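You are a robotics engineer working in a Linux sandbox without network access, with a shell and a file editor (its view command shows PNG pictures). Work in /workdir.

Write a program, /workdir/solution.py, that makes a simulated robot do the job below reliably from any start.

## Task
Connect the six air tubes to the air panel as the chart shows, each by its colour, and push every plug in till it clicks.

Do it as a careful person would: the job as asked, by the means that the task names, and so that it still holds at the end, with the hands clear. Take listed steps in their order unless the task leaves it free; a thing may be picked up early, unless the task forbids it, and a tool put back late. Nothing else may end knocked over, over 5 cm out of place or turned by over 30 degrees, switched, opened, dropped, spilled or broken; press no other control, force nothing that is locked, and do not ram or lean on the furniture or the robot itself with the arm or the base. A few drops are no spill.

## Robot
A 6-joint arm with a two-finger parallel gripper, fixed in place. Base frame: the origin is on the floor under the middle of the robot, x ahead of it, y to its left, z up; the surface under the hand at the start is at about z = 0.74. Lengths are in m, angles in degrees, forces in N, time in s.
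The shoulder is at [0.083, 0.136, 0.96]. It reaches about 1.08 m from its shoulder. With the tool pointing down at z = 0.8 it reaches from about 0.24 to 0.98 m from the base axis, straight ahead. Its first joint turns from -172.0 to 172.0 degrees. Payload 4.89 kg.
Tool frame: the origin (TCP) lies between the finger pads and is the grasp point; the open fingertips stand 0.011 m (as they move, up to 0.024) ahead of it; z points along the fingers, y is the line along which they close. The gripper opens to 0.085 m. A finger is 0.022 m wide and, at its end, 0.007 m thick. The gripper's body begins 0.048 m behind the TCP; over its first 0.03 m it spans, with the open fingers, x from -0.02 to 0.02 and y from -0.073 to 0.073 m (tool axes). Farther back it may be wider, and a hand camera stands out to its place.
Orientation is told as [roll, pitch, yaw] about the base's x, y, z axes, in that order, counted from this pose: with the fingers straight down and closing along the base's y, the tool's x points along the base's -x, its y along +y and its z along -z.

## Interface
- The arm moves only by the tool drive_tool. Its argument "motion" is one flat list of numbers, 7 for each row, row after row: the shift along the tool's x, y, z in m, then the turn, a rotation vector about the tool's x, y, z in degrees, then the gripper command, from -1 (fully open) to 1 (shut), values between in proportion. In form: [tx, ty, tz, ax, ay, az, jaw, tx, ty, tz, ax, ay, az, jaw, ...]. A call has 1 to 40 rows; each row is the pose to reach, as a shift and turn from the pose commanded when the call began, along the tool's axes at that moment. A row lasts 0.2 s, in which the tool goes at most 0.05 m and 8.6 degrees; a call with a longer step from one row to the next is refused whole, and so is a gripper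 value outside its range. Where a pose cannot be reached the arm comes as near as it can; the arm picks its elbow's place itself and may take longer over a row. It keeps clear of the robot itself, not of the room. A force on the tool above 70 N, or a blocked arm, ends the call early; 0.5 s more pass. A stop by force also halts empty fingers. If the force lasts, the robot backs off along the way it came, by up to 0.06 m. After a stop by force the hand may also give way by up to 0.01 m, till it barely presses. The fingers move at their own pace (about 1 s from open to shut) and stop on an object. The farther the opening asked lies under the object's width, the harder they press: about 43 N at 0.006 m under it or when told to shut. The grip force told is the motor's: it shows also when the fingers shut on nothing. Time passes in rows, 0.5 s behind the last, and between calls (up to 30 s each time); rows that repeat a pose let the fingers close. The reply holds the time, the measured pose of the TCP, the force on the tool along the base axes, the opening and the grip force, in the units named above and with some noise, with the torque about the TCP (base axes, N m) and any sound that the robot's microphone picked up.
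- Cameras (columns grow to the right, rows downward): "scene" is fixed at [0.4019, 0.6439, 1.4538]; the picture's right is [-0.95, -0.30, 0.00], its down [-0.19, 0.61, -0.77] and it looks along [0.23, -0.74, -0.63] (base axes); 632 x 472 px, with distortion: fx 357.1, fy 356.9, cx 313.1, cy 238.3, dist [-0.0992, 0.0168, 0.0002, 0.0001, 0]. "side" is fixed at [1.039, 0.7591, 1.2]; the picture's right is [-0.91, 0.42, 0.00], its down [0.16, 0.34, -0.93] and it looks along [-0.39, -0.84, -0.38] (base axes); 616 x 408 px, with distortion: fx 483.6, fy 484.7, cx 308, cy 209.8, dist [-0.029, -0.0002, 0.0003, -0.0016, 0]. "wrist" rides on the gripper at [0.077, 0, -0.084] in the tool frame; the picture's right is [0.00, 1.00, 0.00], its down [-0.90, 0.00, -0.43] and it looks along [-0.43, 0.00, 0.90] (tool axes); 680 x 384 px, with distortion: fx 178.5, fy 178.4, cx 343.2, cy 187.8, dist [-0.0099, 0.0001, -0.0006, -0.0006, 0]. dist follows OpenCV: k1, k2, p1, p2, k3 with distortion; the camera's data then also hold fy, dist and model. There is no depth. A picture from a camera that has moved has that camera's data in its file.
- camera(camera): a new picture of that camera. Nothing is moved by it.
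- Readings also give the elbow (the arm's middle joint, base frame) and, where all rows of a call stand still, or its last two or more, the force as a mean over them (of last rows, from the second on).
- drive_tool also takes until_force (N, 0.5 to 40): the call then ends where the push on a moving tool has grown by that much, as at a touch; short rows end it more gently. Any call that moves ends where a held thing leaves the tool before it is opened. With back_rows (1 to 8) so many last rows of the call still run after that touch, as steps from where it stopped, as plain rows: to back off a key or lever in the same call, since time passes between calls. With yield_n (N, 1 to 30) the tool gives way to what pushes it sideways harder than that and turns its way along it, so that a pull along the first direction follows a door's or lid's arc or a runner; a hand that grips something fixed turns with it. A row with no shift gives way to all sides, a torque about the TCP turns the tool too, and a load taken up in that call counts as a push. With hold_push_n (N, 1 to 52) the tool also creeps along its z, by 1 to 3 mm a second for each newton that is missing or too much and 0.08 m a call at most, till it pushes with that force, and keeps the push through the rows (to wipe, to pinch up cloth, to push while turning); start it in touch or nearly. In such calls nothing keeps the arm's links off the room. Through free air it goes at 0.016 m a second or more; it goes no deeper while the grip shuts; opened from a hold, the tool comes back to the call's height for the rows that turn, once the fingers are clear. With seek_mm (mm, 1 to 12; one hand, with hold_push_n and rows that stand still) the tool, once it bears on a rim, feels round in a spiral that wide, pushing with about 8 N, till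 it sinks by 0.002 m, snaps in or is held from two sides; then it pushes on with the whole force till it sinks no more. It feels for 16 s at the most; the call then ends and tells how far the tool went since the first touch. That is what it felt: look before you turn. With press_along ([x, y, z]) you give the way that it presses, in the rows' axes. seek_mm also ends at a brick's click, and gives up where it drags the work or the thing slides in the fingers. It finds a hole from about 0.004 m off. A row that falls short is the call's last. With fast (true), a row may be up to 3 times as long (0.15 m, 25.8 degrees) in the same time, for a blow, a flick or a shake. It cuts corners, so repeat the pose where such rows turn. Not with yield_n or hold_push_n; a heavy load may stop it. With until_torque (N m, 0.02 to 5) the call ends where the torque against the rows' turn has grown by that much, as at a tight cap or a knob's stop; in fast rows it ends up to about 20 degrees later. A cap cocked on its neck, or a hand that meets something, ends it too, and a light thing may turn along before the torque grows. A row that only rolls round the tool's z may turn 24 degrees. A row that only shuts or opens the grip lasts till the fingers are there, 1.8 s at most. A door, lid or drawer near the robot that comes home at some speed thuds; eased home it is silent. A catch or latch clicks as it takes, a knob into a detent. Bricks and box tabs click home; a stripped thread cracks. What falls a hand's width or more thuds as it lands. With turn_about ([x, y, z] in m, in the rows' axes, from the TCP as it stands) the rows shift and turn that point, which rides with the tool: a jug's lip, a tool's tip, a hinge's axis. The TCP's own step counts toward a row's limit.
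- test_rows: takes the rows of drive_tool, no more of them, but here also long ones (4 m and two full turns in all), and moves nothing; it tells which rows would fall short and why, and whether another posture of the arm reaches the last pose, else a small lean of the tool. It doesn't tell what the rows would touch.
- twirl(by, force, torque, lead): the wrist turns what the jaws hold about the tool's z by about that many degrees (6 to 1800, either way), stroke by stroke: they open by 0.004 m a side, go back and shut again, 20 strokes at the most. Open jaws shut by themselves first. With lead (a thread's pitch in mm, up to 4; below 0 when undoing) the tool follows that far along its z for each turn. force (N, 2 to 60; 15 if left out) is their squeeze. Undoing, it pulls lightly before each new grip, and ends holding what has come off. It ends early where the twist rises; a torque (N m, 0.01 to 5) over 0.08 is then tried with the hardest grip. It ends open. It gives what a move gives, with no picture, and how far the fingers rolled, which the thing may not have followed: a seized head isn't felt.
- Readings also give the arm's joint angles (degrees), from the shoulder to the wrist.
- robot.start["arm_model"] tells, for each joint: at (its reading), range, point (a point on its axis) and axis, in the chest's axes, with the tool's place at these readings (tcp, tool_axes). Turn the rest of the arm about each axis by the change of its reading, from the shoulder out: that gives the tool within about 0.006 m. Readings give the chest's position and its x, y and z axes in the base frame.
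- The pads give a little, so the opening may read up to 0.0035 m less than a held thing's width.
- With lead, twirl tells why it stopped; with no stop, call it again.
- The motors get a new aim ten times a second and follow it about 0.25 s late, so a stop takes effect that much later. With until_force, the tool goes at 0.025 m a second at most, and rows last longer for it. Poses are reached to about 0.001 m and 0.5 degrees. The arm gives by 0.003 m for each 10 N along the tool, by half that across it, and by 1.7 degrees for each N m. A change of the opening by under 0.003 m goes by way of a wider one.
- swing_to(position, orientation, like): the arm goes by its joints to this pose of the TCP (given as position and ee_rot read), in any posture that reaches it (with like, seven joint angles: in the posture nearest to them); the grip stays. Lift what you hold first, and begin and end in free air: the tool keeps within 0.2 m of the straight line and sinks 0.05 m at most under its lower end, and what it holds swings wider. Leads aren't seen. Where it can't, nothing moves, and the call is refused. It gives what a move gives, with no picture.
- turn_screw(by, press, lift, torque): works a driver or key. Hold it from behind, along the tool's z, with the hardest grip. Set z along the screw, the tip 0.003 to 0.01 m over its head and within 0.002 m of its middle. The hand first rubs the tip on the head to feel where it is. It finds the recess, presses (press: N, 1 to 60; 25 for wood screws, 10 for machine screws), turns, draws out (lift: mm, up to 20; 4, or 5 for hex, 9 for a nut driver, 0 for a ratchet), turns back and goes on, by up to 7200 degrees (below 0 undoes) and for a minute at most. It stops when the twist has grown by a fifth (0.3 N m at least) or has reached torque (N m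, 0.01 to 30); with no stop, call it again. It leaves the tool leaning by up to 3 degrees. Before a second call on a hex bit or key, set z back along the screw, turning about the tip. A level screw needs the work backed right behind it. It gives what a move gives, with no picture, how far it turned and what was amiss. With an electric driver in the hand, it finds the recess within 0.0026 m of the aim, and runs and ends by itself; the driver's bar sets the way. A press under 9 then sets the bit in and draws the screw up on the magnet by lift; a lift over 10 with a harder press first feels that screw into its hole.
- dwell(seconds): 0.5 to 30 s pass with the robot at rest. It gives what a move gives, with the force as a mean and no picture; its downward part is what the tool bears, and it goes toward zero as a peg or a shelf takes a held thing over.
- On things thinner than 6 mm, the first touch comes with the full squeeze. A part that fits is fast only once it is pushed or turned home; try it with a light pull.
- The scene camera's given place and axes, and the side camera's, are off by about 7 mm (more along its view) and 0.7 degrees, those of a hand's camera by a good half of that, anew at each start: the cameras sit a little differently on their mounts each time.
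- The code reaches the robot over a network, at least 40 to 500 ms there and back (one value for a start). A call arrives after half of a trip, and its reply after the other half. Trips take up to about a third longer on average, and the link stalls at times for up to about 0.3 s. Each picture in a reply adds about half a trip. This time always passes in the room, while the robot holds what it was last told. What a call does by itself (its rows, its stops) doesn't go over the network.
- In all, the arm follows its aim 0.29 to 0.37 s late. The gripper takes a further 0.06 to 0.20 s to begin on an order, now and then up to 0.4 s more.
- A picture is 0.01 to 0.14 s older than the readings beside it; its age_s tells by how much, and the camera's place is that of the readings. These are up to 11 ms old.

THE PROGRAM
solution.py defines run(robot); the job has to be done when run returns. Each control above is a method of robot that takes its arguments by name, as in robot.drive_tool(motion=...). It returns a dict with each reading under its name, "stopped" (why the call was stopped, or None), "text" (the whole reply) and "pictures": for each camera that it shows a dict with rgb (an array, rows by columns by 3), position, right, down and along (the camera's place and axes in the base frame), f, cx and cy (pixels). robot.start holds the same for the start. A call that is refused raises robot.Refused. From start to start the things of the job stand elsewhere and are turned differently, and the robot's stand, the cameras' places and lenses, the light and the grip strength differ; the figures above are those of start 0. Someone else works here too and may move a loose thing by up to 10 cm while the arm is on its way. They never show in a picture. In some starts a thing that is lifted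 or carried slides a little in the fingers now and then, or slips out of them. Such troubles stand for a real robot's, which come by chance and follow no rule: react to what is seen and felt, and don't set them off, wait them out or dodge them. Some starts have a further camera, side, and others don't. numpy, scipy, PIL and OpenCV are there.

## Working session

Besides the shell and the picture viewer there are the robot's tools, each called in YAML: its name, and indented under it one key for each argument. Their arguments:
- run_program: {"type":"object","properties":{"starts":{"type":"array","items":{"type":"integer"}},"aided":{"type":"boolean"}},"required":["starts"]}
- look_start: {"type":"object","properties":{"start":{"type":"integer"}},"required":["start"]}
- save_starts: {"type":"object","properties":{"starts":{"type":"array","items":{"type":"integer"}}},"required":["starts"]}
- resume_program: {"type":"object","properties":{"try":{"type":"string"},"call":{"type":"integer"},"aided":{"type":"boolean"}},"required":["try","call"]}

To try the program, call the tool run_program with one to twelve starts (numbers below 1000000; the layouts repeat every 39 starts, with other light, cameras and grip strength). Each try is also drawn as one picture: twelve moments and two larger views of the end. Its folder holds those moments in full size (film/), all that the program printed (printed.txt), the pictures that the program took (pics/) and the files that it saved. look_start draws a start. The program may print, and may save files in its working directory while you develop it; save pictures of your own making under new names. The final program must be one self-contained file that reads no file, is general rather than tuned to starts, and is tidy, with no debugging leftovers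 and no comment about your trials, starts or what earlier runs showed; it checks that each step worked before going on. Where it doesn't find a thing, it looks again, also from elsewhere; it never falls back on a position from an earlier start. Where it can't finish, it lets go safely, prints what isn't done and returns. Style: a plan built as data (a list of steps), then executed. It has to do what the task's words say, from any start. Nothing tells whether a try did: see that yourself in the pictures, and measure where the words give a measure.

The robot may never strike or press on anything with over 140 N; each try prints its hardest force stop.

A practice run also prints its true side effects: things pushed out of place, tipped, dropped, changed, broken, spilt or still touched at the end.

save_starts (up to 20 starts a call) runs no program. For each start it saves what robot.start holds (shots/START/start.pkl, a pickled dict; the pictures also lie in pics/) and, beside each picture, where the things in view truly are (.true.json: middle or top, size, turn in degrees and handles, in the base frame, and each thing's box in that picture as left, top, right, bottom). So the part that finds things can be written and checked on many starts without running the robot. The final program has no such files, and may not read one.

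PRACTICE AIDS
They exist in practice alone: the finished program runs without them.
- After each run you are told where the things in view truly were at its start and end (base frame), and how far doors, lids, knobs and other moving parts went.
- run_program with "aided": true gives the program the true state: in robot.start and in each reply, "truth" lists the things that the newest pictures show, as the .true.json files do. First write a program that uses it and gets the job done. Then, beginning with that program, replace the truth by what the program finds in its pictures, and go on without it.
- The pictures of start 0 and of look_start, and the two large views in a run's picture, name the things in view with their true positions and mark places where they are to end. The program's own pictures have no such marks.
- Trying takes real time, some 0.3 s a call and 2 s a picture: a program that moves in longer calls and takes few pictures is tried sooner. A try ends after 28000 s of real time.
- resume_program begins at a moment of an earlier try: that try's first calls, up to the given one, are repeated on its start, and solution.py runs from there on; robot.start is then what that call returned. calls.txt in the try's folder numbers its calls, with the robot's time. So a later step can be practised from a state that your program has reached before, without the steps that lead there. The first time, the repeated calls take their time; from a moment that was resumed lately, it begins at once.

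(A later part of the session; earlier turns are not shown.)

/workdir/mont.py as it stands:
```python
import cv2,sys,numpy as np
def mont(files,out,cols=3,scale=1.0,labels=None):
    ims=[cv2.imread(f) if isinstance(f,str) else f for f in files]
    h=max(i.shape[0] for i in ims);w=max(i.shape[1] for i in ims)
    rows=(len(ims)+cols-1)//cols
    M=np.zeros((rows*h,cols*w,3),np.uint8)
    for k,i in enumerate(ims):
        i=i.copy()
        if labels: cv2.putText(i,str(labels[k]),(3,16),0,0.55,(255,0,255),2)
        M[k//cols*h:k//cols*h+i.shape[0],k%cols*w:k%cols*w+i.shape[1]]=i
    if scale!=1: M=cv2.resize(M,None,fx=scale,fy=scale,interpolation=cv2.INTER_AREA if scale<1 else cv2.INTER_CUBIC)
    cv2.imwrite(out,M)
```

run_program:
  starts: [0,1,2,3,4,5,6,7,8,9,10,11]

```text
start 0: the program ran to its end; ended at 41 s after 29 calls; force stops 0; side effects: none; picture: runs/007_start0/film.png
truly, at the start (base frame, m): black air tube middle [0.683, 0.093, 0.743]; black plug middle [0.844, 0.246, 0.747], turned -52.0 degrees; black plug middle [0.523, -0.059, 0.747], turned 135.0 degrees; blue air tube middle [0.724, -0.091, 0.744]; blue plug middle [0.904, 0.029, 0.747], turned -53.0 degrees; blue plug middle [0.532, -0.193, 0.747], turned 121.0 degrees; white air tube middle [0.661, -0.25, 0.776]; white plug middle [0.83, -0.246, 0.805], turned 87.0 degrees; white plug middle [0.496, -0.286, 0.748], turned -76.0 degrees; red air tube middle [0.766, -0.069, 0.748]; red plug middle [0.851, 0.06, 0.747], turned 147.0 degrees; red plug middle [0.691, -0.205, 0.747], turned -29.0 degrees; green air tube middle [0.799, 0.04, 0.743]; green plug middle [0.951, 0.195, 0.747], turned -46.0 degrees; green plug middle [0.647, -0.116, 0.747], turned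 -48.0 degrees; yellow air tube middle [0.639, -0.048, 0.743]
truly, at the end (base frame, m): black air tube middle [0.683, 0.093, 0.743]; black plug middle [0.844, 0.246, 0.747], turned -52.0 degrees; black plug middle [0.523, -0.059, 0.747], turned 135.0 degrees; blue air tube middle [0.724, -0.091, 0.744]; blue plug middle [0.904, 0.029, 0.747], turned -53.0 degrees; blue plug middle [0.532, -0.193, 0.747], turned 121.0 degrees; white air tube middle [0.661, -0.25, 0.776]; white plug middle [0.83, -0.246, 0.805], turned 87.0 degrees; white plug middle [0.496, -0.286, 0.748], turned -76.0 degrees; red air tube middle [0.766, -0.069, 0.748]; red plug middle [0.851, 0.06, 0.747], turned 147.0 degrees; red plug middle [0.691, -0.205, 0.747], turned -29.0 degrees; green air tube middle [0.799, 0.04, 0.743]; green plug middle [0.951, 0.195, 0.747], turned -46.0 degrees; green plug middle [0.647, -0.116, 0.747], turned -48.0 degrees; yellow air tube middle [0.639, -0.048, 0.743]
[ 0.771  -0.1473  0.7749] -45.04 [ 3. -4.  0.] [ -2.4  -5.9 -10.2] [ 0.25 -0.03 -0.42] 33

start 1: the program ran to its end; ended at 44 s after 29 calls; force stops 0; side effects: none; picture: runs/007_start1/film.png
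truly, at the start (base frame, m): black air tube middle [0.718, 0.049, 0.749]; black plug middle [0.909, 0.159, 0.747], turned 124.0 degrees; black plug middle [0.519, -0.049, 0.747], turned -68.0 degrees; blue air tube middle [0.583, -0.138, 0.743]; blue plug middle [0.739, 0.013, 0.747], turned -45.0 degrees; blue plug middle [0.426, -0.289, 0.747], turned -47.0 degrees; white air tube middle [0.628, -0.198, 0.744]; white plug middle [0.755, -0.081, 0.747], turned 137.0 degrees; white plug middle [0.501, -0.315, 0.747], turned -55.0 degrees; red air tube middle [0.748, -0.104, 0.744]; red plug middle [0.842, 0.02, 0.747], turned 146.0 degrees; red plug middle [0.654, -0.226, 0.747], turned -39.0 degrees; green air tube middle [0.677, -0.094, 0.743]; green plug middle [0.823, 0.067, 0.747], turned -44.0 degrees; green plug middle [0.534, -0.259, 0.747], turned 140.0 degrees; yellow air tube middle [0.567, -0.109, 0.743]
truly, at the end (base frame, m): black air tube middle [0.718, 0.049, 0.749]; black plug middle [0.909, 0.159, 0.747], turned 124.0 degrees; black plug middle [0.519, -0.049, 0.747], turned -68.0 degrees; blue air tube middle [0.583, -0.138, 0.743]; blue plug middle [0.739, 0.013, 0.747], turned -45.0 degrees; blue plug middle [0.426, -0.289, 0.747], turned -47.0 degrees; white air tube middle [0.628, -0.198, 0.744]; white plug middle [0.755, -0.081, 0.747], turned 137.0 degrees; white plug middle [0.501, -0.315, 0.747], turned -55.0 degrees; red air tube middle [0.748, -0.104, 0.744]; red plug middle [0.842, 0.02, 0.747], turned 146.0 degrees; red plug middle [0.654, -0.226, 0.747], turned -39.0 degrees; green air tube middle [0.677, -0.094, 0.743]; green plug middle [0.823, 0.067, 0.747], turned -44.0 degrees; green plug middle [0.534, -0.259, 0.747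], turned 140.0 degrees; yellow air tube middle [0.567, -0.109, 0.743]
[ 0.7002 -0.2189  0.7752] -45.01 [-3.  5. -0.] [-2.3 -0.4  3.6] [-0.22  0.02 -0.1 ] 34

start 2: the program ran to its end; ended at 58 s after 29 calls; force stops 0; side effects: none; picture: runs/007_start2/film.png
truly, at the start (base frame, m): black air tube middle [0.665, -0.019, 0.743]; black plug middle [0.829, 0.129, 0.747], turned -54.0 degrees; black plug middle [0.501, -0.168, 0.747], turned 133.0 degrees; blue air tube middle [0.661, -0.22, 0.749]; blue plug middle [0.842, -0.098, 0.747], turned 126.0 degrees; blue plug middle [0.48, -0.341, 0.747], turned -58.0 degrees; white air tube middle [0.631, -0.311, 0.746]; white plug middle [0.769, -0.207, 0.747], turned -53.0 degrees; white plug middle [0.488, -0.407, 0.747], turned 124.0 degrees; red air tube middle [0.677, -0.203, 0.753]; red plug middle [0.761, -0.073, 0.748], turned -78.0 degrees; red plug middle [0.597, -0.336, 0.758], turned 173.0 degrees; green air tube middle [0.702, -0.188, 0.743]; green plug middle [0.817, -0.003, 0.747], turned -30.0 degrees; green plug middle [0.586, -0.373, 0.747], turned 113.0 degrees; yellow air tube middle [0.555, -0.156, 0.743]
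truly, at the end (base frame, m): black air tube middle [0.665, -0.019, 0.743]; black plug middle [0.829, 0.129, 0.747], turned -54.0 degrees; black plug middle [0.501, -0.168, 0.747], turned 133.0 degrees; blue air tube middle [0.661, -0.22, 0.749]; blue plug middle [0.842, -0.098, 0.747], turned 126.0 degrees; blue plug middle [0.48, -0.341, 0.747], turned -58.0 degrees; white air tube middle [0.631, -0.311, 0.746]; white plug middle [0.769, -0.207, 0.747], turned -53.0 degrees; white plug middle [0.488, -0.407, 0.747], turned 124.0 degrees; red air tube middle [0.677, -0.203, 0.753]; red plug middle [0.761, -0.073, 0.748], turned -78.0 degrees; red plug middle [0.597, -0.336, 0.758], turned 173.0 degrees; green air tube middle [0.702, -0.188, 0.743]; green plug middle [0.817, -0.003, 0.747], turned -30.0 degrees; green plug middle [0.586, -0.373, 0.747], turned 113.0 degrees; yellow air tube middle [0.555, -0.156, 0.743]
[ 0.6993 -0.2901  0.7749] -45.03 [-4.  6.  0.] [-0.6  0.5 -0.8] [-0.05 -0.82  0.11] 38

start 3: the program ran to its end; ended at 63 s after 38 calls; force stops 0; side effects: none; picture: runs/007_start3/film.png
truly, at the start (base frame, m): black air tube middle [0.565, -0.438, 0.746]; black plug middle [0.77, -0.521, 0.747], turned 71.0 degrees; black plug middle [0.355, -0.369, 0.747], turned -107.0 degrees; blue air tube middle [0.47, -0.571, 0.743]; blue plug middle [0.687, -0.563, 0.747], turned -89.0 degrees; blue plug middle [0.252, -0.576, 0.747], turned -93.0 degrees; white air tube middle [0.317, -0.54, 0.744]; white plug middle [0.49, -0.546, 0.747], turned 91.0 degrees; white plug middle [0.146, -0.522, 0.747], turned -98.0 degrees; red air tube middle [0.479, -0.501, 0.744]; red plug middle [0.634, -0.499, 0.747], turned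 93.0 degrees; red plug middle [0.324, -0.502, 0.747], turned -91.0 degrees; green air tube middle [0.528, -0.456, 0.743]; green plug middle [0.745, -0.453, 0.747], turned 93.0 degrees; green plug middle [0.31, -0.458, 0.747], turned 92.0 degrees; yellow air tube middle [0.451, -0.419, 0.748]
truly, at the end (base frame, m): black air tube middle [0.565, -0.438, 0.746]; black plug middle [0.77, -0.521, 0.747], turned 71.0 degrees; black plug middle [0.355, -0.369, 0.747], turned -107.0 degrees; blue air tube middle [0.47, -0.571, 0.743]; blue plug middle [0.687, -0.563, 0.747], turned -89.0 degrees; blue plug middle [0.252, -0.576, 0.747], turned -93.0 degrees; white air tube middle [0.317, -0.54, 0.744]; white plug middle [0.49, -0.546, 0.747], turned 91.0 degrees; white plug middle [0.146, -0.522, 0.747], turned -98.0 degrees; red air tube middle [0.479, -0.501, 0.744]; red plug middle [0.634, -0.499, 0.747], turned 93.0 degrees; red plug middle [0.324, -0.502, 0.747], turned -91.0 degrees; green air tube middle [0.528, -0.456, 0.743]; green plug middle [0.745, -0.453, 0.747], turned 93.0 degrees; green plug middle [0.31, -0.458, 0.747], turned 92.0 degrees; yellow air tube middle [0.451, -0.419, 0.748]
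[ 0.4394 -0.6002  0.7745] -90.0 [-1. -9.  0.] [ 2.2  0.6 -1.8] [ 0.33 -0.15 -0.23] 47

start 4: the program ran to its end; ended at 47 s after 29 calls; force stops 0; side effects: none; picture: runs/007_start4/film.png
truly, at the start (base frame, m): black air tube middle [0.515, -0.143, 0.743]; black plug middle [0.669, 0.016, 0.747], turned -50.0 degrees; black plug middle [0.361, -0.302, 0.747], turned 137.0 degrees; blue air tube middle [0.562, -0.249, 0.743]; blue plug middle [0.716, -0.095, 0.747], turned -46.0 degrees; blue plug middle [0.409, -0.403, 0.747], turned -47.0 degrees; white air tube middle [0.629, -0.312, 0.751]; white plug middle [0.752, -0.191, 0.747], turned 128.0 degrees; white plug middle [0.506, -0.433, 0.747], turned -46.0 degrees; red air tube middle [0.687, -0.175, 0.744]; red plug middle [0.789, -0.059, 0.747], turned 141.0 degrees; red plug middle [0.584, -0.291, 0.747], turned -43.0 degrees; green air tube middle [0.742, -0.19, 0.754]; green plug middle [0.877, -0.021, 0.747], turned 139.0 degrees; green plug middle [0.631, -0.366, 0.802], turned -18.0 degrees; yellow air tube middle [0.585, -0.128, 0.743]
truly, at the end (base frame, m): black air tube middle [0.515, -0.143, 0.743]; black plug middle [0.669, 0.016, 0.747], turned -50.0 degrees; black plug middle [0.361, -0.302, 0.747], turned 137.0 degrees; blue air tube middle [0.562, -0.249, 0.743]; blue plug middle [0.716, -0.095, 0.747], turned -46.0 degrees; blue plug middle [0.409, -0.403, 0.747], turned -47.0 degrees; white air tube middle [0.629, -0.312, 0.751]; white plug middle [0.752, -0.191, 0.747], turned 128.0 degrees; white plug middle [0.506, -0.433, 0.747], turned -46.0 degrees; red air tube middle [0.687, -0.175, 0.744]; red plug middle [0.789, -0.059, 0.747],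 turned 141.0 degrees; red plug middle [0.584, -0.291, 0.747], turned -43.0 degrees; green air tube middle [0.742, -0.19, 0.754]; green plug middle [0.877, -0.021, 0.747], turned 139.0 degrees; green plug middle [0.631, -0.366, 0.802], turned -18.0 degrees; yellow air tube middle [0.585, -0.128, 0.743]
[ 0.6998 -0.2903  0.7754] -45.05 [-2.  2. -0.] [2.1 0.2 1.9] [ 0.34 -0.17  0.09] 35

start 5: the program ran to its end; ended at 42 s after 29 calls; force stops 0; side effects: none; picture: runs/007_start5/film.png
truly, at the start (base frame, m): black air tube middle [0.585, 0.121, 0.743]; black plug middle [0.753, 0.266, 0.747], turned -54.0 degrees; black plug middle [0.418, -0.024, 0.747], turned 132.0 degrees; blue air tube middle [0.594, -0.141, 0.78]; blue plug middle [0.807, -0.125, 0.805], turned 88.0 degrees; blue plug middle [0.39, -0.202, 0.748], turned -71.0 degrees; white air tube middle [0.726, -0.13, 0.795]; white plug middle [0.885, -0.138, 0.759], turned -34.0 degrees; white plug middle [0.567, -0.108, 0.752], turned 38.0 degrees; red air tube middle [0.707, -0.01, 0.744]; red plug middle [0.803, 0.112, 0.747], turned -55.0 degrees; red plug middle [0.615, -0.134, 0.747], turned -37.0 degrees; green air tube middle [0.732, 0.133, 0.743]; green plug middle [0.907, 0.262, 0.747], turned 128.0 degrees; green plug middle [0.546, 0.021, 0.747], turned -63.0 degrees; yellow air tube middle [0.507, -0.067, 0.746]
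truly, at the end (base frame, m): black air tube middle [0.585, 0.121, 0.743]; black plug middle [0.753, 0.266, 0.747], turned -54.0 degrees; black plug middle [0.418, -0.024, 0.747], turned 132.0 degrees; blue air tube middle [0.594, -0.141, 0.78]; blue plug middle [0.807, -0.125, 0.805], turned 88.0 degrees; blue plug middle [0.39, -0.202, 0.748], turned -71.0 degrees; white air tube middle [0.726, -0.13, 0.795]; white plug middle [0.885, -0.138, 0.759], turned -34.0 degrees; white plug middle [0.567, -0.108, 0.752], turned 38.0 degrees; red air tube middle [0.707, -0.01, 0.744]; red plug middle [0.803, 0.112, 0.747], turned -55.0 degrees; red plug middle [0.615, -0.134, 0.747], turned -37.0 degrees; green air tube middle [0.732, 0.133, 0.743]; green plug middle [0.907, 0.262, 0.747], turned 128.0 degrees; green plug middle [0.546, 0.021, 0.747], turned -63.0 degrees; yellow air tube middle [0.507, -0.067, 0.746]
[ 0.6996 -0.0777  0.775 ] -45.03 [-2. -2. -0.] [-1.5  1.2 -3. ] [ 0.23  0.13 -0.07] 34

start 6: the program ran to its end; ended at 42 s after 29 calls; force stops 0; side effects: none; picture: runs/007_start6/film.png
truly, at the start (base frame, m): black air tube middle [0.521, -0.072, 0.743]; black plug middle [0.666, 0.095, 0.747], turned -42.0 degrees; black plug middle [0.377, -0.24, 0.747], turned 140.0 degrees; blue air tube middle [0.542, -0.222, 0.749]; blue plug middle [0.68, -0.054, 0.747], turned 143.0 degrees; blue plug middle [0.403, -0.39, 0.747], turned -41.0 degrees; white air tube middle [0.628, -0.222, 0.744]; white plug middle [0.749, -0.1, 0.747], turned 136.0 degrees; white plug middle [0.507, -0.346, 0.747], turned -45.0 degrees; red air tube middle [0.735, -0.005, 0.747]; red plug middle [0.887, 0.025, 0.747], turned -82.0 degrees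; red plug middle [0.581, -0.015, 0.749], turned 87.0 degrees; green air tube middle [0.707, -0.087, 0.743]; green plug middle [0.856, 0.071, 0.747], turned -46.0 degrees; green plug middle [0.562, -0.249, 0.747], turned -47.0 degrees; yellow air tube middle [0.647, -0.113, 0.746]
truly, at the end (base frame, m): black air tube middle [0.521, -0.072, 0.743]; black plug middle [0.666, 0.095, 0.747], turned -42.0 degrees; black plug middle [0.377, -0.24, 0.747], turned 140.0 degrees; blue air tube middle [0.542, -0.222, 0.749]; blue plug middle [0.68, -0.054, 0.747], turned 143.0 degrees; blue plug middle [0.403, -0.39, 0.747], turned -41.0 degrees; white air tube middle [0.628, -0.222, 0.744]; white plug middle [0.749, -0.1, 0.747], turned 136.0 degrees; white plug middle [0.507, -0.346, 0.747], turned -45.0 degrees; red air tube middle [0.735, -0.005, 0.747]; red plug middle [0.887, 0.025, 0.747], turned -82.0 degrees; red plug middle [0.581, -0.015, 0.749], turned 87.0 degrees; green air tube middle [0.707, -0.087, 0.743]; green plug middle [0.856, 0.071, 0.747], turned -46.0 degrees; green plug middle [0.562, -0.249, 0.747], turned -47.0 degrees; yellow air tube middle [0.647, -0.113, 0.746]
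[ 0.6994 -0.2193  0.775 ] -45.01 [-8.  1. -0.] [ 1.1  2.9 11.8] [0.17 0.35 0.19] 30

start 7: the program ran to its end; ended at 52 s after 29 calls; force stops 0; side effects: none; picture: runs/007_start7/film.png
truly, at the start (base frame, m): black air tube middle [0.548, 0.072, 0.748]; black plug middle [0.727, 0.202, 0.747], turned -54.0 degrees; black plug middle [0.362, -0.047, 0.747], turned 123.0 degrees; blue air tube middle [0.556, -0.106, 0.746]; blue plug middle [0.725, 0.03, 0.747], turned 148.0 degrees; blue plug middle [0.383, -0.238, 0.747], turned -54.0 degrees; white air tube middle [0.563, -0.118, 0.748]; white plug middle [0.672, 0.016, 0.747], turned 142.0 degrees; white plug middle [0.459, -0.255, 0.747], turned -38.0 degrees; red air tube middle [0.694, 0.047, 0.744]; red plug middle [0.81, 0.15, 0.747], turned 133.0 degrees; red plug middle [0.574, -0.051, 0.747], turned -53.0 degrees; green air tube middle [0.51, 0.025, 0.743]; green plug middle [0.61, 0.218, 0.747], turned 3.0 degrees; green plug middle [0.404, -0.165, 0.747], turned 149.0 degrees; yellow air tube middle [0.662, -0.034, 0.745]
truly, at the end (base frame, m): black air tube middle [0.548, 0.072, 0.748]; black plug middle [0.727, 0.202, 0.747], turned -54.0 degrees; black plug middle [0.362, -0.047, 0.747], turned 123.0 degrees; blue air tube middle [0.556, -0.106, 0.746]; blue plug middle [0.725, 0.03, 0.747], turned 148.0 degrees; blue plug middle [0.383, -0.238, 0.747], turned -54.0 degrees; white air tube middle [0.563, -0.118, 0.748]; white plug middle [0.672, 0.016, 0.747], turned 142.0 degrees; white plug middle [0.459, -0.255, 0.747], turned -38.0 degrees; red air tube middle [0.694, 0.047, 0.744]; red plug middle [0.81, 0.15, 0.747], turned 133.0 degrees;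 red plug middle [0.574, -0.051, 0.747], turned -53.0 degrees; green air tube middle [0.51, 0.025, 0.743]; green plug middle [0.61, 0.218, 0.747], turned 3.0 degrees; green plug middle [0.404, -0.165, 0.747], turned 149.0 degrees; yellow air tube middle [0.662, -0.034, 0.745]
[ 0.665  -0.1132  0.7749] -45.01 [0. 1. 0.] [4.2 0.1 0.8] [ 0.01 -0.32  0.3 ] 37

start 8: the program ran to its end; ended at 56 s after 29 calls; force stops 0; side effects: none; picture: runs/007_start8/film.png
truly, at the start (base frame, m): black air tube middle [0.664, 0.14, 0.745]; black plug middle [0.806, 0.31, 0.747], turned 140.0 degrees; black plug middle [0.525, -0.033, 0.748], turned -62.0 degrees; blue air tube middle [0.652, -0.065, 0.743]; blue plug middle [0.826, 0.064, 0.747], turned -53.0 degrees; blue plug middle [0.477, -0.195, 0.747], turned -53.0 degrees; white air tube middle [0.657, -0.128, 0.744]; white plug middle [0.781, -0.009, 0.747], turned 133.0 degrees; white plug middle [0.541, -0.256, 0.747], turned -41.0 degrees; red air tube middle [0.759, -0.023, 0.748]; red plug middle [0.884, 0.068, 0.747], turned 126.0 degrees; red plug middle [0.641, -0.123, 0.747], turned -50.0 degrees; green air tube middle [0.781, 0.087, 0.743]; green plug middle [0.959, 0.212, 0.747], turned -59.0 degrees; green plug middle [0.607, -0.044, 0.747], turned 131.0 degrees; yellow air tube middle [0.529, -0.009, 0.743]
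truly, at the end (base frame, m): black air tube middle [0.664, 0.14, 0.745]; black plug middle [0.806, 0.31, 0.747], turned 140.0 degrees; black plug middle [0.525, -0.033, 0.748], turned -62.0 degrees; blue air tube middle [0.652, -0.065, 0.743]; blue plug middle [0.826, 0.064, 0.747], turned -53.0 degrees; blue plug middle [0.477, -0.195, 0.747], turned -53.0 degrees; white air tube middle [0.657, -0.128, 0.744]; white plug middle [0.781, -0.009, 0.747], turned 133.0 degrees; white plug middle [0.541, -0.256, 0.747], turned -41.0 degrees; red air tube middle [0.759, -0.023, 0.748]; red plug middle [0.884, 0.068, 0.747], turned 126.0 degrees; red plug middle [0.641, -0.123, 0.747], turned -50.0 degrees; green air tube middle [0.781, 0.087, 0.743]; green plug middle [0.959, 0.212, 0.747], turned -59.0 degrees; green plug middle [0.607, -0.044, 0.747], turned 131.0 degrees; yellow air tube middle [0.529, -0.009, 0.743]
[ 0.7352 -0.1141  0.7751] -45.02 [ 4.  2. -0.] [ 0.6  0.7 -2.3] [-0.01 -0.29  0.13] 38

start 9: the program ran to its end; ended at 45 s after 29 calls; force stops 0; side effects: none; picture: runs/007_start9/film.png
truly, at the start (base frame, m): black air tube middle [0.666, 0.133, 0.743]; black plug middle [0.836, 0.274, 0.747], turned -56.0 degrees; black plug middle [0.495, -0.008, 0.747], turned 131.0 degrees; blue air tube middle [0.664, -0.043, 0.748]; blue plug middle [0.824, 0.105, 0.747], turned -47.0 degrees; blue plug middle [0.496, -0.181, 0.747], turned 130.0 degrees; white air tube middle [0.598, -0.166, 0.744]; white plug middle [0.748, -0.081, 0.747], turned 123.0 degrees; white plug middle [0.45, -0.254, 0.747], turned 125.0 degrees; red air tube middle [0.781, 0.006, 0.744]; red plug middle [0.898, 0.109, 0.747], turned 129.0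 degrees; red plug middle [0.673, -0.104, 0.747], turned -42.0 degrees; green air tube middle [0.702, -0.006, 0.752]; green plug middle [0.791, 0.191, 0.747], turned 152.0 degrees; green plug middle [0.643, -0.208, 0.795], turned 72.0 degrees; yellow air tube middle [0.517, -0.085, 0.743]
truly, at the end (base frame, m): black air tube middle [0.666, 0.133, 0.743]; black plug middle [0.836, 0.274, 0.747], turned -56.0 degrees; black plug middle [0.495, -0.008, 0.747], turned 131.0 degrees; blue air tube middle [0.664, -0.043, 0.748]; blue plug middle [0.824, 0.105, 0.747], turned -47.0 degrees; blue plug middle [0.496, -0.181, 0.747], turned 130.0 degrees; white air tube middle [0.598, -0.166, 0.744]; white plug middle [0.748, -0.081, 0.747], turned 123.0 degrees; white plug middle [0.45, -0.254, 0.747], turned 125.0 degrees; red air tube middle [0.781, 0.006, 0.744]; red plug middle [0.898, 0.109, 0.747], turned 129.0 degrees; red plug middle [0.673, -0.104, 0.747], turned -42.0 degrees; green air tube middle [0.702, -0.006, 0.752]; green plug middle [0.791, 0.191, 0.747], turned 152.0 degrees; green plug middle [0.643, -0.208, 0.795], turned 72.0 degrees; yellow air tube middle [0.517, -0.085, 0.743]
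[ 0.736  -0.1127  0.7751] -45.05 [ 2. -5. -0.] [ 1.5 -2.4 -8.8] [-0.11 -0.45 -0.11] 32

start 10: the program ran to its end; ended at 56 s after 38 calls; force stops 0; side effects: none; picture: runs/007_start10/film.png
truly, at the start (base frame, m): black air tube middle [0.809, 0.122, 0.746]; black plug middle [0.989, 0.25, 0.747], turned -51.0 degrees; black plug middle [0.614, 0.021, 0.746], turned 123.0 degrees; blue air tube middle [0.657, -0.213, 0.746]; blue plug middle [0.839, -0.095, 0.748], turned -84.0 degrees; blue plug middle [0.499, -0.359, 0.747], turned 141.0 degrees; white air tube middle [0.776, -0.119, 0.744]; white plug middle [0.91, -0.011, 0.747], turned 130.0 degrees; white plug middle [0.642, -0.228, 0.747], turned -51.0 degrees; red air tube middle [0.893, 0.028, 0.744]; red plug middle [1.005, 0.135, 0.747], turned 137.0 degrees; red plug middle [0.773, -0.07, 0.747], turned -53.0 degrees; green air tube middle [0.756, -0.042, 0.743]; green plug middle [0.929, 0.09, 0.747], turned -55.0 degrees; green plug middle [0.589, -0.181, 0.747], turned -49.0 degrees; yellow air tube middle [0.678, -0.044, 0.743]
truly, at the end (base frame, m): black air tube middle [0.809, 0.122, 0.746]; black plug middle [0.989, 0.25, 0.747], turned -51.0 degrees; black plug middle [0.614, 0.021, 0.746], turned 123.0 degrees; blue air tube middle [0.657, -0.213, 0.746]; blue plug middle [0.839, -0.095, 0.748], turned -84.0 degrees; blue plug middle [0.499, -0.359, 0.747], turned 141.0 degrees; white air tube middle [0.776, -0.119, 0.744]; white plug middle [0.91, -0.011, 0.747], turned 130.0 degrees; white plug middle [0.642, -0.228, 0.747], turned -51.0 degrees; red air tube middle [0.893, 0.028, 0.744]; red plug middle [1.005, 0.135, 0.747], turned 137.0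 degrees; red plug middle [0.773, -0.07, 0.747], turned -53.0 degrees; green air tube middle [0.756, -0.042, 0.743]; green plug middle [0.929, 0.09, 0.747], turned -55.0 degrees; green plug middle [0.589, -0.181, 0.747], turned -49.0 degrees; yellow air tube middle [0.678, -0.044, 0.743]
[ 0.8411 -0.1482  0.7755] -45.01 [ 0.  3. -0.] [-1.2  1.2  3.9] [-0.11  0.24 -0.03] 47

start 11: the program ran to its end; ended at 55 s after 38 calls; force stops 0; side effects: none; picture: runs/007_start11/film.png
truly, at the start (base frame, m): black air tube middle [0.696, 0.009, 0.743]; black plug middle [0.848, 0.169, 0.747], turned -46.0 degrees; black plug middle [0.546, -0.154, 0.747], turned 138.0 degrees; blue air tube middle [0.648, -0.216, 0.743]; blue plug middle [0.828, -0.095, 0.747], turned 138.0 degrees; blue plug middle [0.454, -0.312, 0.747], turned -69.0 degrees; white air tube middle [0.628, -0.277, 0.744]; white plug middle [0.763, -0.17, 0.747], turned 145.0 degrees; white plug middle [0.494, -0.386, 0.747], turned 130.0 degrees; red air tube middle [0.777, -0.071, 0.744]; red plug middle [0.879, 0.046, 0.747], turned 139.0 degrees; red plug middle [0.675, -0.187, 0.747], turned -41.0 degrees; green air tube middle [0.679, -0.138, 0.747]; green plug middle [0.767, 0.061, 0.747], turned -34.0 degrees; green plug middle [0.587, -0.335, 0.747], turned 153.0 degrees; yellow air tube middle [0.566, -0.166, 0.743]
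truly, at the end (base frame, m): black air tube middle [0.696, 0.009, 0.743]; black plug middle [0.848, 0.169, 0.747], turned -46.0 degrees; black plug middle [0.546, -0.154, 0.747], turned 138.0 degrees; blue air tube middle [0.648, -0.216, 0.743]; blue plug middle [0.828, -0.095, 0.747], turned 138.0 degrees; blue plug middle [0.454, -0.312, 0.747], turned -69.0 degrees; white air tube middle [0.628, -0.277, 0.744]; white plug middle [0.763, -0.17, 0.747], turned 145.0 degrees; white plug middle [0.494, -0.386, 0.747], turned 130.0 degrees; red air tube middle [0.777, -0.071, 0.744]; red plug middle [0.879, 0.046, 0.747], turned 139.0 degrees; red plug middle [0.675, -0.187, 0.747], turned -41.0 degrees; green air tube middle [0.679, -0.138, 0.747]; green plug middle [0.767, 0.061, 0.747], turned -34.0 degrees; green plug middle [0.587, -0.335, 0.747], turned 153.0 degrees; yellow air tube middle [0.566, -0.166, 0.743]
[ 0.7357 -0.2548  0.775 ] -45.08 [  2. -11.  -0.] [ 5.9 -1.8 -8.3] [-0.13  0.26 -0.23] 42
```

run_program:
  starts: [13,15,24,25,38,29]

```text
start 13: the program ran to its end; ended at 44 s after 29 calls; force stops 0; side effects: none; picture: runs/008_start13/film.png
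truly, at the start (base frame, m): black air tube middle [0.788, 0.0, 0.743]; black plug middle [0.958, 0.142, 0.747], turned -46.0 degrees; black plug middle [0.617, -0.141, 0.747], turned 131.0 degrees; blue air tube middle [0.724, -0.145, 0.749]; blue plug middle [0.888, -0.016, 0.748], turned -77.0 degrees; blue plug middle [0.613, -0.328, 0.747], turned 157.0 degrees; white air tube middle [0.745, -0.278, 0.744]; white plug middle [0.868, -0.157, 0.747], turned 139.0 degrees; white plug middle [0.622, -0.4, 0.747], turned -57.0 degrees; red air tube middle [0.852, -0.1, 0.744]; red plug middle [0.961, 0.01, 0.747], turned 138.0 degrees; red plug middle [0.742, -0.209, 0.747], turned -46.0 degrees; green air tube middle [0.764, -0.043, 0.75]; green plug middle [0.948, 0.055, 0.747], turned -50.0 degrees; green plug middle [0.566, -0.042, 0.723], turned 85.0 degrees; yellow air tube middle [0.622, -0.179, 0.745]
truly, at the end (base frame, m): black air tube middle [0.788, 0.0, 0.743]; black plug middle [0.958, 0.142, 0.747], turned -46.0 degrees; black plug middle [0.617, -0.141, 0.747], turned 131.0 degrees; blue air tube middle [0.724, -0.145, 0.749]; blue plug middle [0.888, -0.016, 0.748], turned -77.0 degrees; blue plug middle [0.613, -0.328, 0.747], turned 157.0 degrees; white air tube middle [0.745, -0.278, 0.744]; white plug middle [0.868, -0.157, 0.747], turned 139.0 degrees; white plug middle [0.622, -0.4, 0.747], turned -57.0 degrees; red air tube middle [0.852, -0.1, 0.744]; red plug middle [0.961, 0.01, 0.747], turned 138.0 degrees; red plug middle [0.742, -0.209, 0.747], turned -46.0 degrees; green air tube middle [0.764, -0.043, 0.75]; green plug middle [0.948, 0.055, 0.747], turned -50.0 degrees; green plug middle [0.566, -0.042, 0.723], turned 85.0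 degrees; yellow air tube middle [0.622, -0.179, 0.745]
[ 0.8416 -0.219   0.775 ] -45.0 [ 5. -1.  0.] [-0.8 -3.7  1.6] [ 0.06 -0.02 -0.09] 39

start 15: the program ran to its end; ended at 55 s after 38 calls; force stops 0; side effects: none; picture: runs/008_start15/film.png
truly, at the start (base frame, m): black air tube middle [0.569, 0.048, 0.743]; black plug middle [0.736, 0.192, 0.747], turned -49.0 degrees; black plug middle [0.403, -0.099, 0.747], turned 131.0 degrees; blue air tube middle [0.683, -0.095, 0.748]; blue plug middle [0.821, 0.071, 0.747], turned 142.0 degrees; blue plug middle [0.516, -0.229, 0.747], turned -59.0 degrees; white air tube middle [0.639, -0.158, 0.764]; white plug middle [0.79, -0.087, 0.799], turned 114.0 degrees; white plug middle [0.503, -0.258, 0.748], turned -52.0 degrees; red air tube middle [0.703, 0.059, 0.747]; red plug middle [0.856, 0.037, 0.747], turned -94.0 degrees; red plug middle [0.55, 0.087, 0.747], turned 111.0 degrees; green air tube middle [0.638, -0.016, 0.743]; green plug middle [0.806, 0.122, 0.747], turned -54.0 degrees; green plug middle [0.472, -0.156, 0.747], turned -53.0 degrees; yellow air tube middle [0.533, -0.065, 0.743]
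truly, at the end (base frame, m): black air tube middle [0.569, 0.048, 0.743]; black plug middle [0.736, 0.192, 0.747], turned -49.0 degrees; black plug middle [0.403, -0.099, 0.747], turned 131.0 degrees; blue air tube middle [0.683, -0.095, 0.748]; blue plug middle [0.821, 0.071, 0.747], turned 142.0 degrees; blue plug middle [0.516, -0.229, 0.747], turned -59.0 degrees; white air tube middle [0.639, -0.158, 0.764]; white plug middle [0.79, -0.087, 0.799], turned 114.0 degrees; white plug middle [0.503, -0.258, 0.748], turned -52.0 degrees; red air tube middle [0.703, 0.059, 0.747]; red plug middle [0.856, 0.037, 0.747], turned -94.0 degrees; red plug middle [0.55, 0.087, 0.747], turned 111.0 degrees; green air tube middle [0.638, -0.016, 0.743]; green plug middle [0.806, 0.122, 0.747], turned -54.0 degrees; green plug middle [0.472, -0.156, 0.747], turned -53.0 degrees; yellow air tube middle [0.533, -0.065, 0.743]
[ 0.6997 -0.1486  0.7748] -44.98 [-1. -9.  0.] [ 2.2  0.7 -0.5] [ 0.05  0.21 -0.01] 49

start 24: the program ran to its end; ended at 46 s after 29 calls; force stops 0; side effects: none; picture: runs/008_start24/film.png
truly, at the start (base frame, m): black air tube middle [0.665, -0.062, 0.743]; black plug middle [0.831, 0.085, 0.747], turned -54.0 degrees; black plug middle [0.5, -0.209, 0.747], turned 133.0 degrees; blue air tube middle [0.596, -0.28, 0.743]; blue plug middle [0.746, -0.123, 0.747], turned -45.0 degrees; blue plug middle [0.446, -0.438, 0.747], turned -45.0 degrees; white air tube middle [0.655, -0.309, 0.744]; white plug middle [0.793, -0.207, 0.747], turned 131.0 degrees; white plug middle [0.516, -0.412, 0.747], turned -67.0 degrees; red air tube middle [0.799, -0.229, 0.744]; red plug middle [0.908, -0.119, 0.747], turned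 138.0 degrees; red plug middle [0.69, -0.339, 0.747], turned -46.0 degrees; green air tube middle [0.816, -0.135, 0.743]; green plug middle [0.983, 0.005, 0.747], turned -56.0 degrees; green plug middle [0.65, -0.275, 0.747], turned 134.0 degrees; yellow air tube middle [0.553, -0.196, 0.743]
truly, at the end (base frame, m): black air tube middle [0.665, -0.062, 0.743]; black plug middle [0.831, 0.085, 0.747], turned -54.0 degrees; black plug middle [0.5, -0.209, 0.747], turned 133.0 degrees; blue air tube middle [0.596, -0.28, 0.743]; blue plug middle [0.746, -0.123, 0.747], turned -45.0 degrees; blue plug middle [0.446, -0.438, 0.747], turned -45.0 degrees; white air tube middle [0.655, -0.309, 0.744]; white plug middle [0.793, -0.207, 0.747], turned 131.0 degrees; white plug middle [0.516, -0.412, 0.747], turned -67.0 degrees; red air tube middle [0.799, -0.229, 0.744]; red plug middle [0.908, -0.119, 0.747], turned 138.0 degrees; red plug middle [0.69, -0.339, 0.747], turned -46.0 degrees; green air tube middle [0.816, -0.135, 0.743]; green plug middle [0.983, 0.005, 0.747], turned -56.0 degrees; green plug middle [0.65, -0.275, 0.747], turned 134.0 degrees; yellow air tube middle [0.553, -0.196, 0.743]
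[ 0.7705 -0.2899  0.7756] -45.04 [-2. -1. -1.] [ 1.3 -1.1 -1.7] [0.53 0.07 0.08] 39

start 25: the program ran to its end; ended at 44 s after 29 calls; force stops 0; side effects: none; picture: runs/008_start25/film.png
truly, at the start (base frame, m): black air tube middle [0.691, 0.045, 0.743]; black plug middle [0.867, 0.179, 0.747], turned -58.0 degrees; black plug middle [0.516, -0.09, 0.747], turned 129.0 degrees; blue air tube middle [0.547, -0.257, 0.744]; blue plug middle [0.649, -0.066, 0.75], turned 160.0 degrees; blue plug middle [0.436, -0.445, 0.747], turned -33.0 degrees; white air tube middle [0.383, -0.179, 0.728]; white plug middle [0.284, -0.123, 0.617], turned -156.0 degrees; white plug middle [0.525, -0.255, 0.752], turned 66.0 degrees; red air tube middle [0.439, -0.152, 0.745]; red plug middle [0.303, -0.156, 0.686], turned 132.0 degrees; red plug middle [0.591, -0.153, 0.75], turned -91.0 degrees; green air tube middle [0.691, -0.044, 0.743]; green plug middle [0.866, 0.085, 0.747], turned -55.0 degrees; green plug middle [0.518, -0.177, 0.747], turned 131.0 degrees; yellow air tube middle [0.61, -0.196, 0.746]
truly, at the end (base frame, m): black air tube middle [0.691, 0.045, 0.743]; black plug middle [0.867, 0.179, 0.747], turned -58.0 degrees; black plug middle [0.516, -0.09, 0.747], turned 129.0 degrees; blue air tube middle [0.547, -0.257, 0.744]; blue plug middle [0.649, -0.066, 0.75], turned 160.0 degrees; blue plug middle [0.436, -0.445, 0.747], turned -33.0 degrees; white air tube middle [0.383, -0.179, 0.728]; white plug middle [0.284, -0.123, 0.617], turned -156.0 degrees; white plug middle [0.525, -0.255, 0.752], turned 66.0 degrees; red air tube middle [0.439, -0.152, 0.745]; red plug middle [0.303, -0.156, 0.686], turned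 132.0 degrees; red plug middle [0.591, -0.153, 0.75], turned -91.0 degrees; green air tube middle [0.691, -0.044, 0.743]; green plug middle [0.866, 0.085, 0.747], turned -55.0 degrees; green plug middle [0.518, -0.177, 0.747], turned 131.0 degrees; yellow air tube middle [0.61, -0.196, 0.746]
[ 0.7356 -0.184   0.7748] -44.97 [-1.  7.  0.] [0.2 3.1 2.3] [-0.03 -0.3  -0.16] 31

start 38: the program ran to its end; ended at 48 s after 29 calls; force stops 0; side effects: none; picture: runs/008_start38/film.png
truly, at the start (base frame, m): black air tube middle [0.532, 0.083, 0.743]; black plug middle [0.686, 0.242, 0.747], turned -49.0 degrees; black plug middle [0.379, -0.077, 0.747], turned 137.0 degrees; blue air tube middle [0.608, -0.081, 0.76]; blue plug middle [0.8, 0.013, 0.8], turned -55.0 degrees; blue plug middle [0.408, -0.163, 0.747], turned 111.0 degrees; white air tube middle [0.559, -0.142, 0.744]; white plug middle [0.696, -0.038, 0.747], turned 129.0 degrees; white plug middle [0.421, -0.246, 0.747], turned -56.0 degrees; red air tube middle [0.689, -0.108, 0.784]; red plug middle [0.606, 0.017, 0.75], turned 4.0 degrees; red plug middle [0.773, -0.236, 0.787], turned -129.0 degrees; green air tube middle [0.669, -0.033, 0.744]; green plug middle [0.838, 0.104, 0.747], turned 134.0 degrees; green plug middle [0.489, -0.155, 0.747], turned -58.0 degrees; yellow air tube middle [0.528, 0.015, 0.743]
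truly, at the end (base frame, m): black air tube middle [0.532, 0.083, 0.743]; black plug middle [0.686, 0.242, 0.747], turned -49.0 degrees; black plug middle [0.379, -0.077, 0.747], turned 137.0 degrees; blue air tube middle [0.608, -0.081, 0.76]; blue plug middle [0.8, 0.013, 0.8], turned -55.0 degrees; blue plug middle [0.408, -0.163, 0.747], turned 111.0 degrees; white air tube middle [0.559, -0.142, 0.744]; white plug middle [0.696, -0.038, 0.747], turned 129.0 degrees; white plug middle [0.421, -0.246, 0.747], turned -56.0 degrees; red air tube middle [0.689, -0.108, 0.784]; red plug middle [0.606, 0.017, 0.75], turned 4.0 degrees; red plug middle [0.773, -0.236, 0.787], turned -129.0 degrees; green air tube middle [0.669, -0.033, 0.744]; green plug middle [0.838, 0.104, 0.747], turned 134.0 degrees; green plug middle [0.489, -0.155, 0.747], turned -58.0 degrees; yellow air tube middle [0.528, 0.015, 0.743]
[ 0.6649 -0.1122  0.7754] -44.99 [ 3.  3. -0.] [-0.2 -0.1  2. ] [-0.19 -0.25  0.01] 40

start 29: the program ran to its end; ended at 45 s after 29 calls; force stops 0; side effects: none; picture: runs/008_start29/film.png
truly, at the start (base frame, m): black air tube middle [0.56, 0.024, 0.743]; black plug middle [0.714, 0.183, 0.747], turned -49.0 degrees; black plug middle [0.407, -0.135, 0.747], turned 137.0 degrees; blue air tube middle [0.539, -0.158, 0.743]; blue plug middle [0.695, -0.009, 0.747], turned 140.0 degrees; blue plug middle [0.362, -0.284, 0.747], turned -60.0 degrees; white air tube middle [0.51, -0.254, 0.744]; white plug middle [0.64, -0.14, 0.747], turned 136.0 degrees; white plug middle [0.38, -0.368, 0.747], turned -60.0 degrees; red air tube middle [0.69, -0.121, 0.744]; red plug middle [0.797, -0.009, 0.747], turned 138.0 degrees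; red plug middle [0.581, -0.231, 0.747], turned -45.0 degrees; green air tube middle [0.7, 0.014, 0.743]; green plug middle [0.878, 0.14, 0.747], turned -62.0 degrees; green plug middle [0.523, -0.111, 0.747], turned 131.0 degrees; yellow air tube middle [0.559, -0.042, 0.743]
truly, at the end (base frame, m): black air tube middle [0.56, 0.024, 0.743]; black plug middle [0.714, 0.183, 0.747], turned -49.0 degrees; black plug middle [0.407, -0.135, 0.747], turned 137.0 degrees; blue air tube middle [0.539, -0.158, 0.743]; blue plug middle [0.695, -0.009, 0.747], turned 140.0 degrees; blue plug middle [0.362, -0.284, 0.747], turned -60.0 degrees; white air tube middle [0.51, -0.254, 0.744]; white plug middle [0.64, -0.14, 0.747], turned 136.0 degrees; white plug middle [0.38, -0.368, 0.747], turned -60.0 degrees; red air tube middle [0.69, -0.121, 0.744]; red plug middle [0.797, -0.009, 0.747], turned 138.0 degrees; red plug middle [0.581, -0.231, 0.747], turned -45.0 degrees; green air tube middle [0.7, 0.014, 0.743]; green plug middle [0.878, 0.14, 0.747], turned -62.0 degrees; green plug middle [0.523, -0.111, 0.747], turned 131.0 degrees; yellow air tube middle [0.559, -0.042, 0.743]
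[ 0.6646 -0.1832  0.7753] -45.05 [-11.  11.  -0.] [-0.6  3.9  8.9] [-0.11  0.03 -0.43] 34
```

```bash
cd /workdir
python3 -c "
from mont import *
import glob,pickle
ims=[];lab=[]
for f in sorted(glob.glob('runs/00[78]*/survey.pkl')):
    d=pickle.load(open(f,'rb')); ims.append(d['views'][1]['rgb'][:300,90:590,::-1]); lab.append(f.split('/')[1][4:])
mont(ims,'view/a.png',cols=4,labels=lab)"
```

```text
(no output)
```

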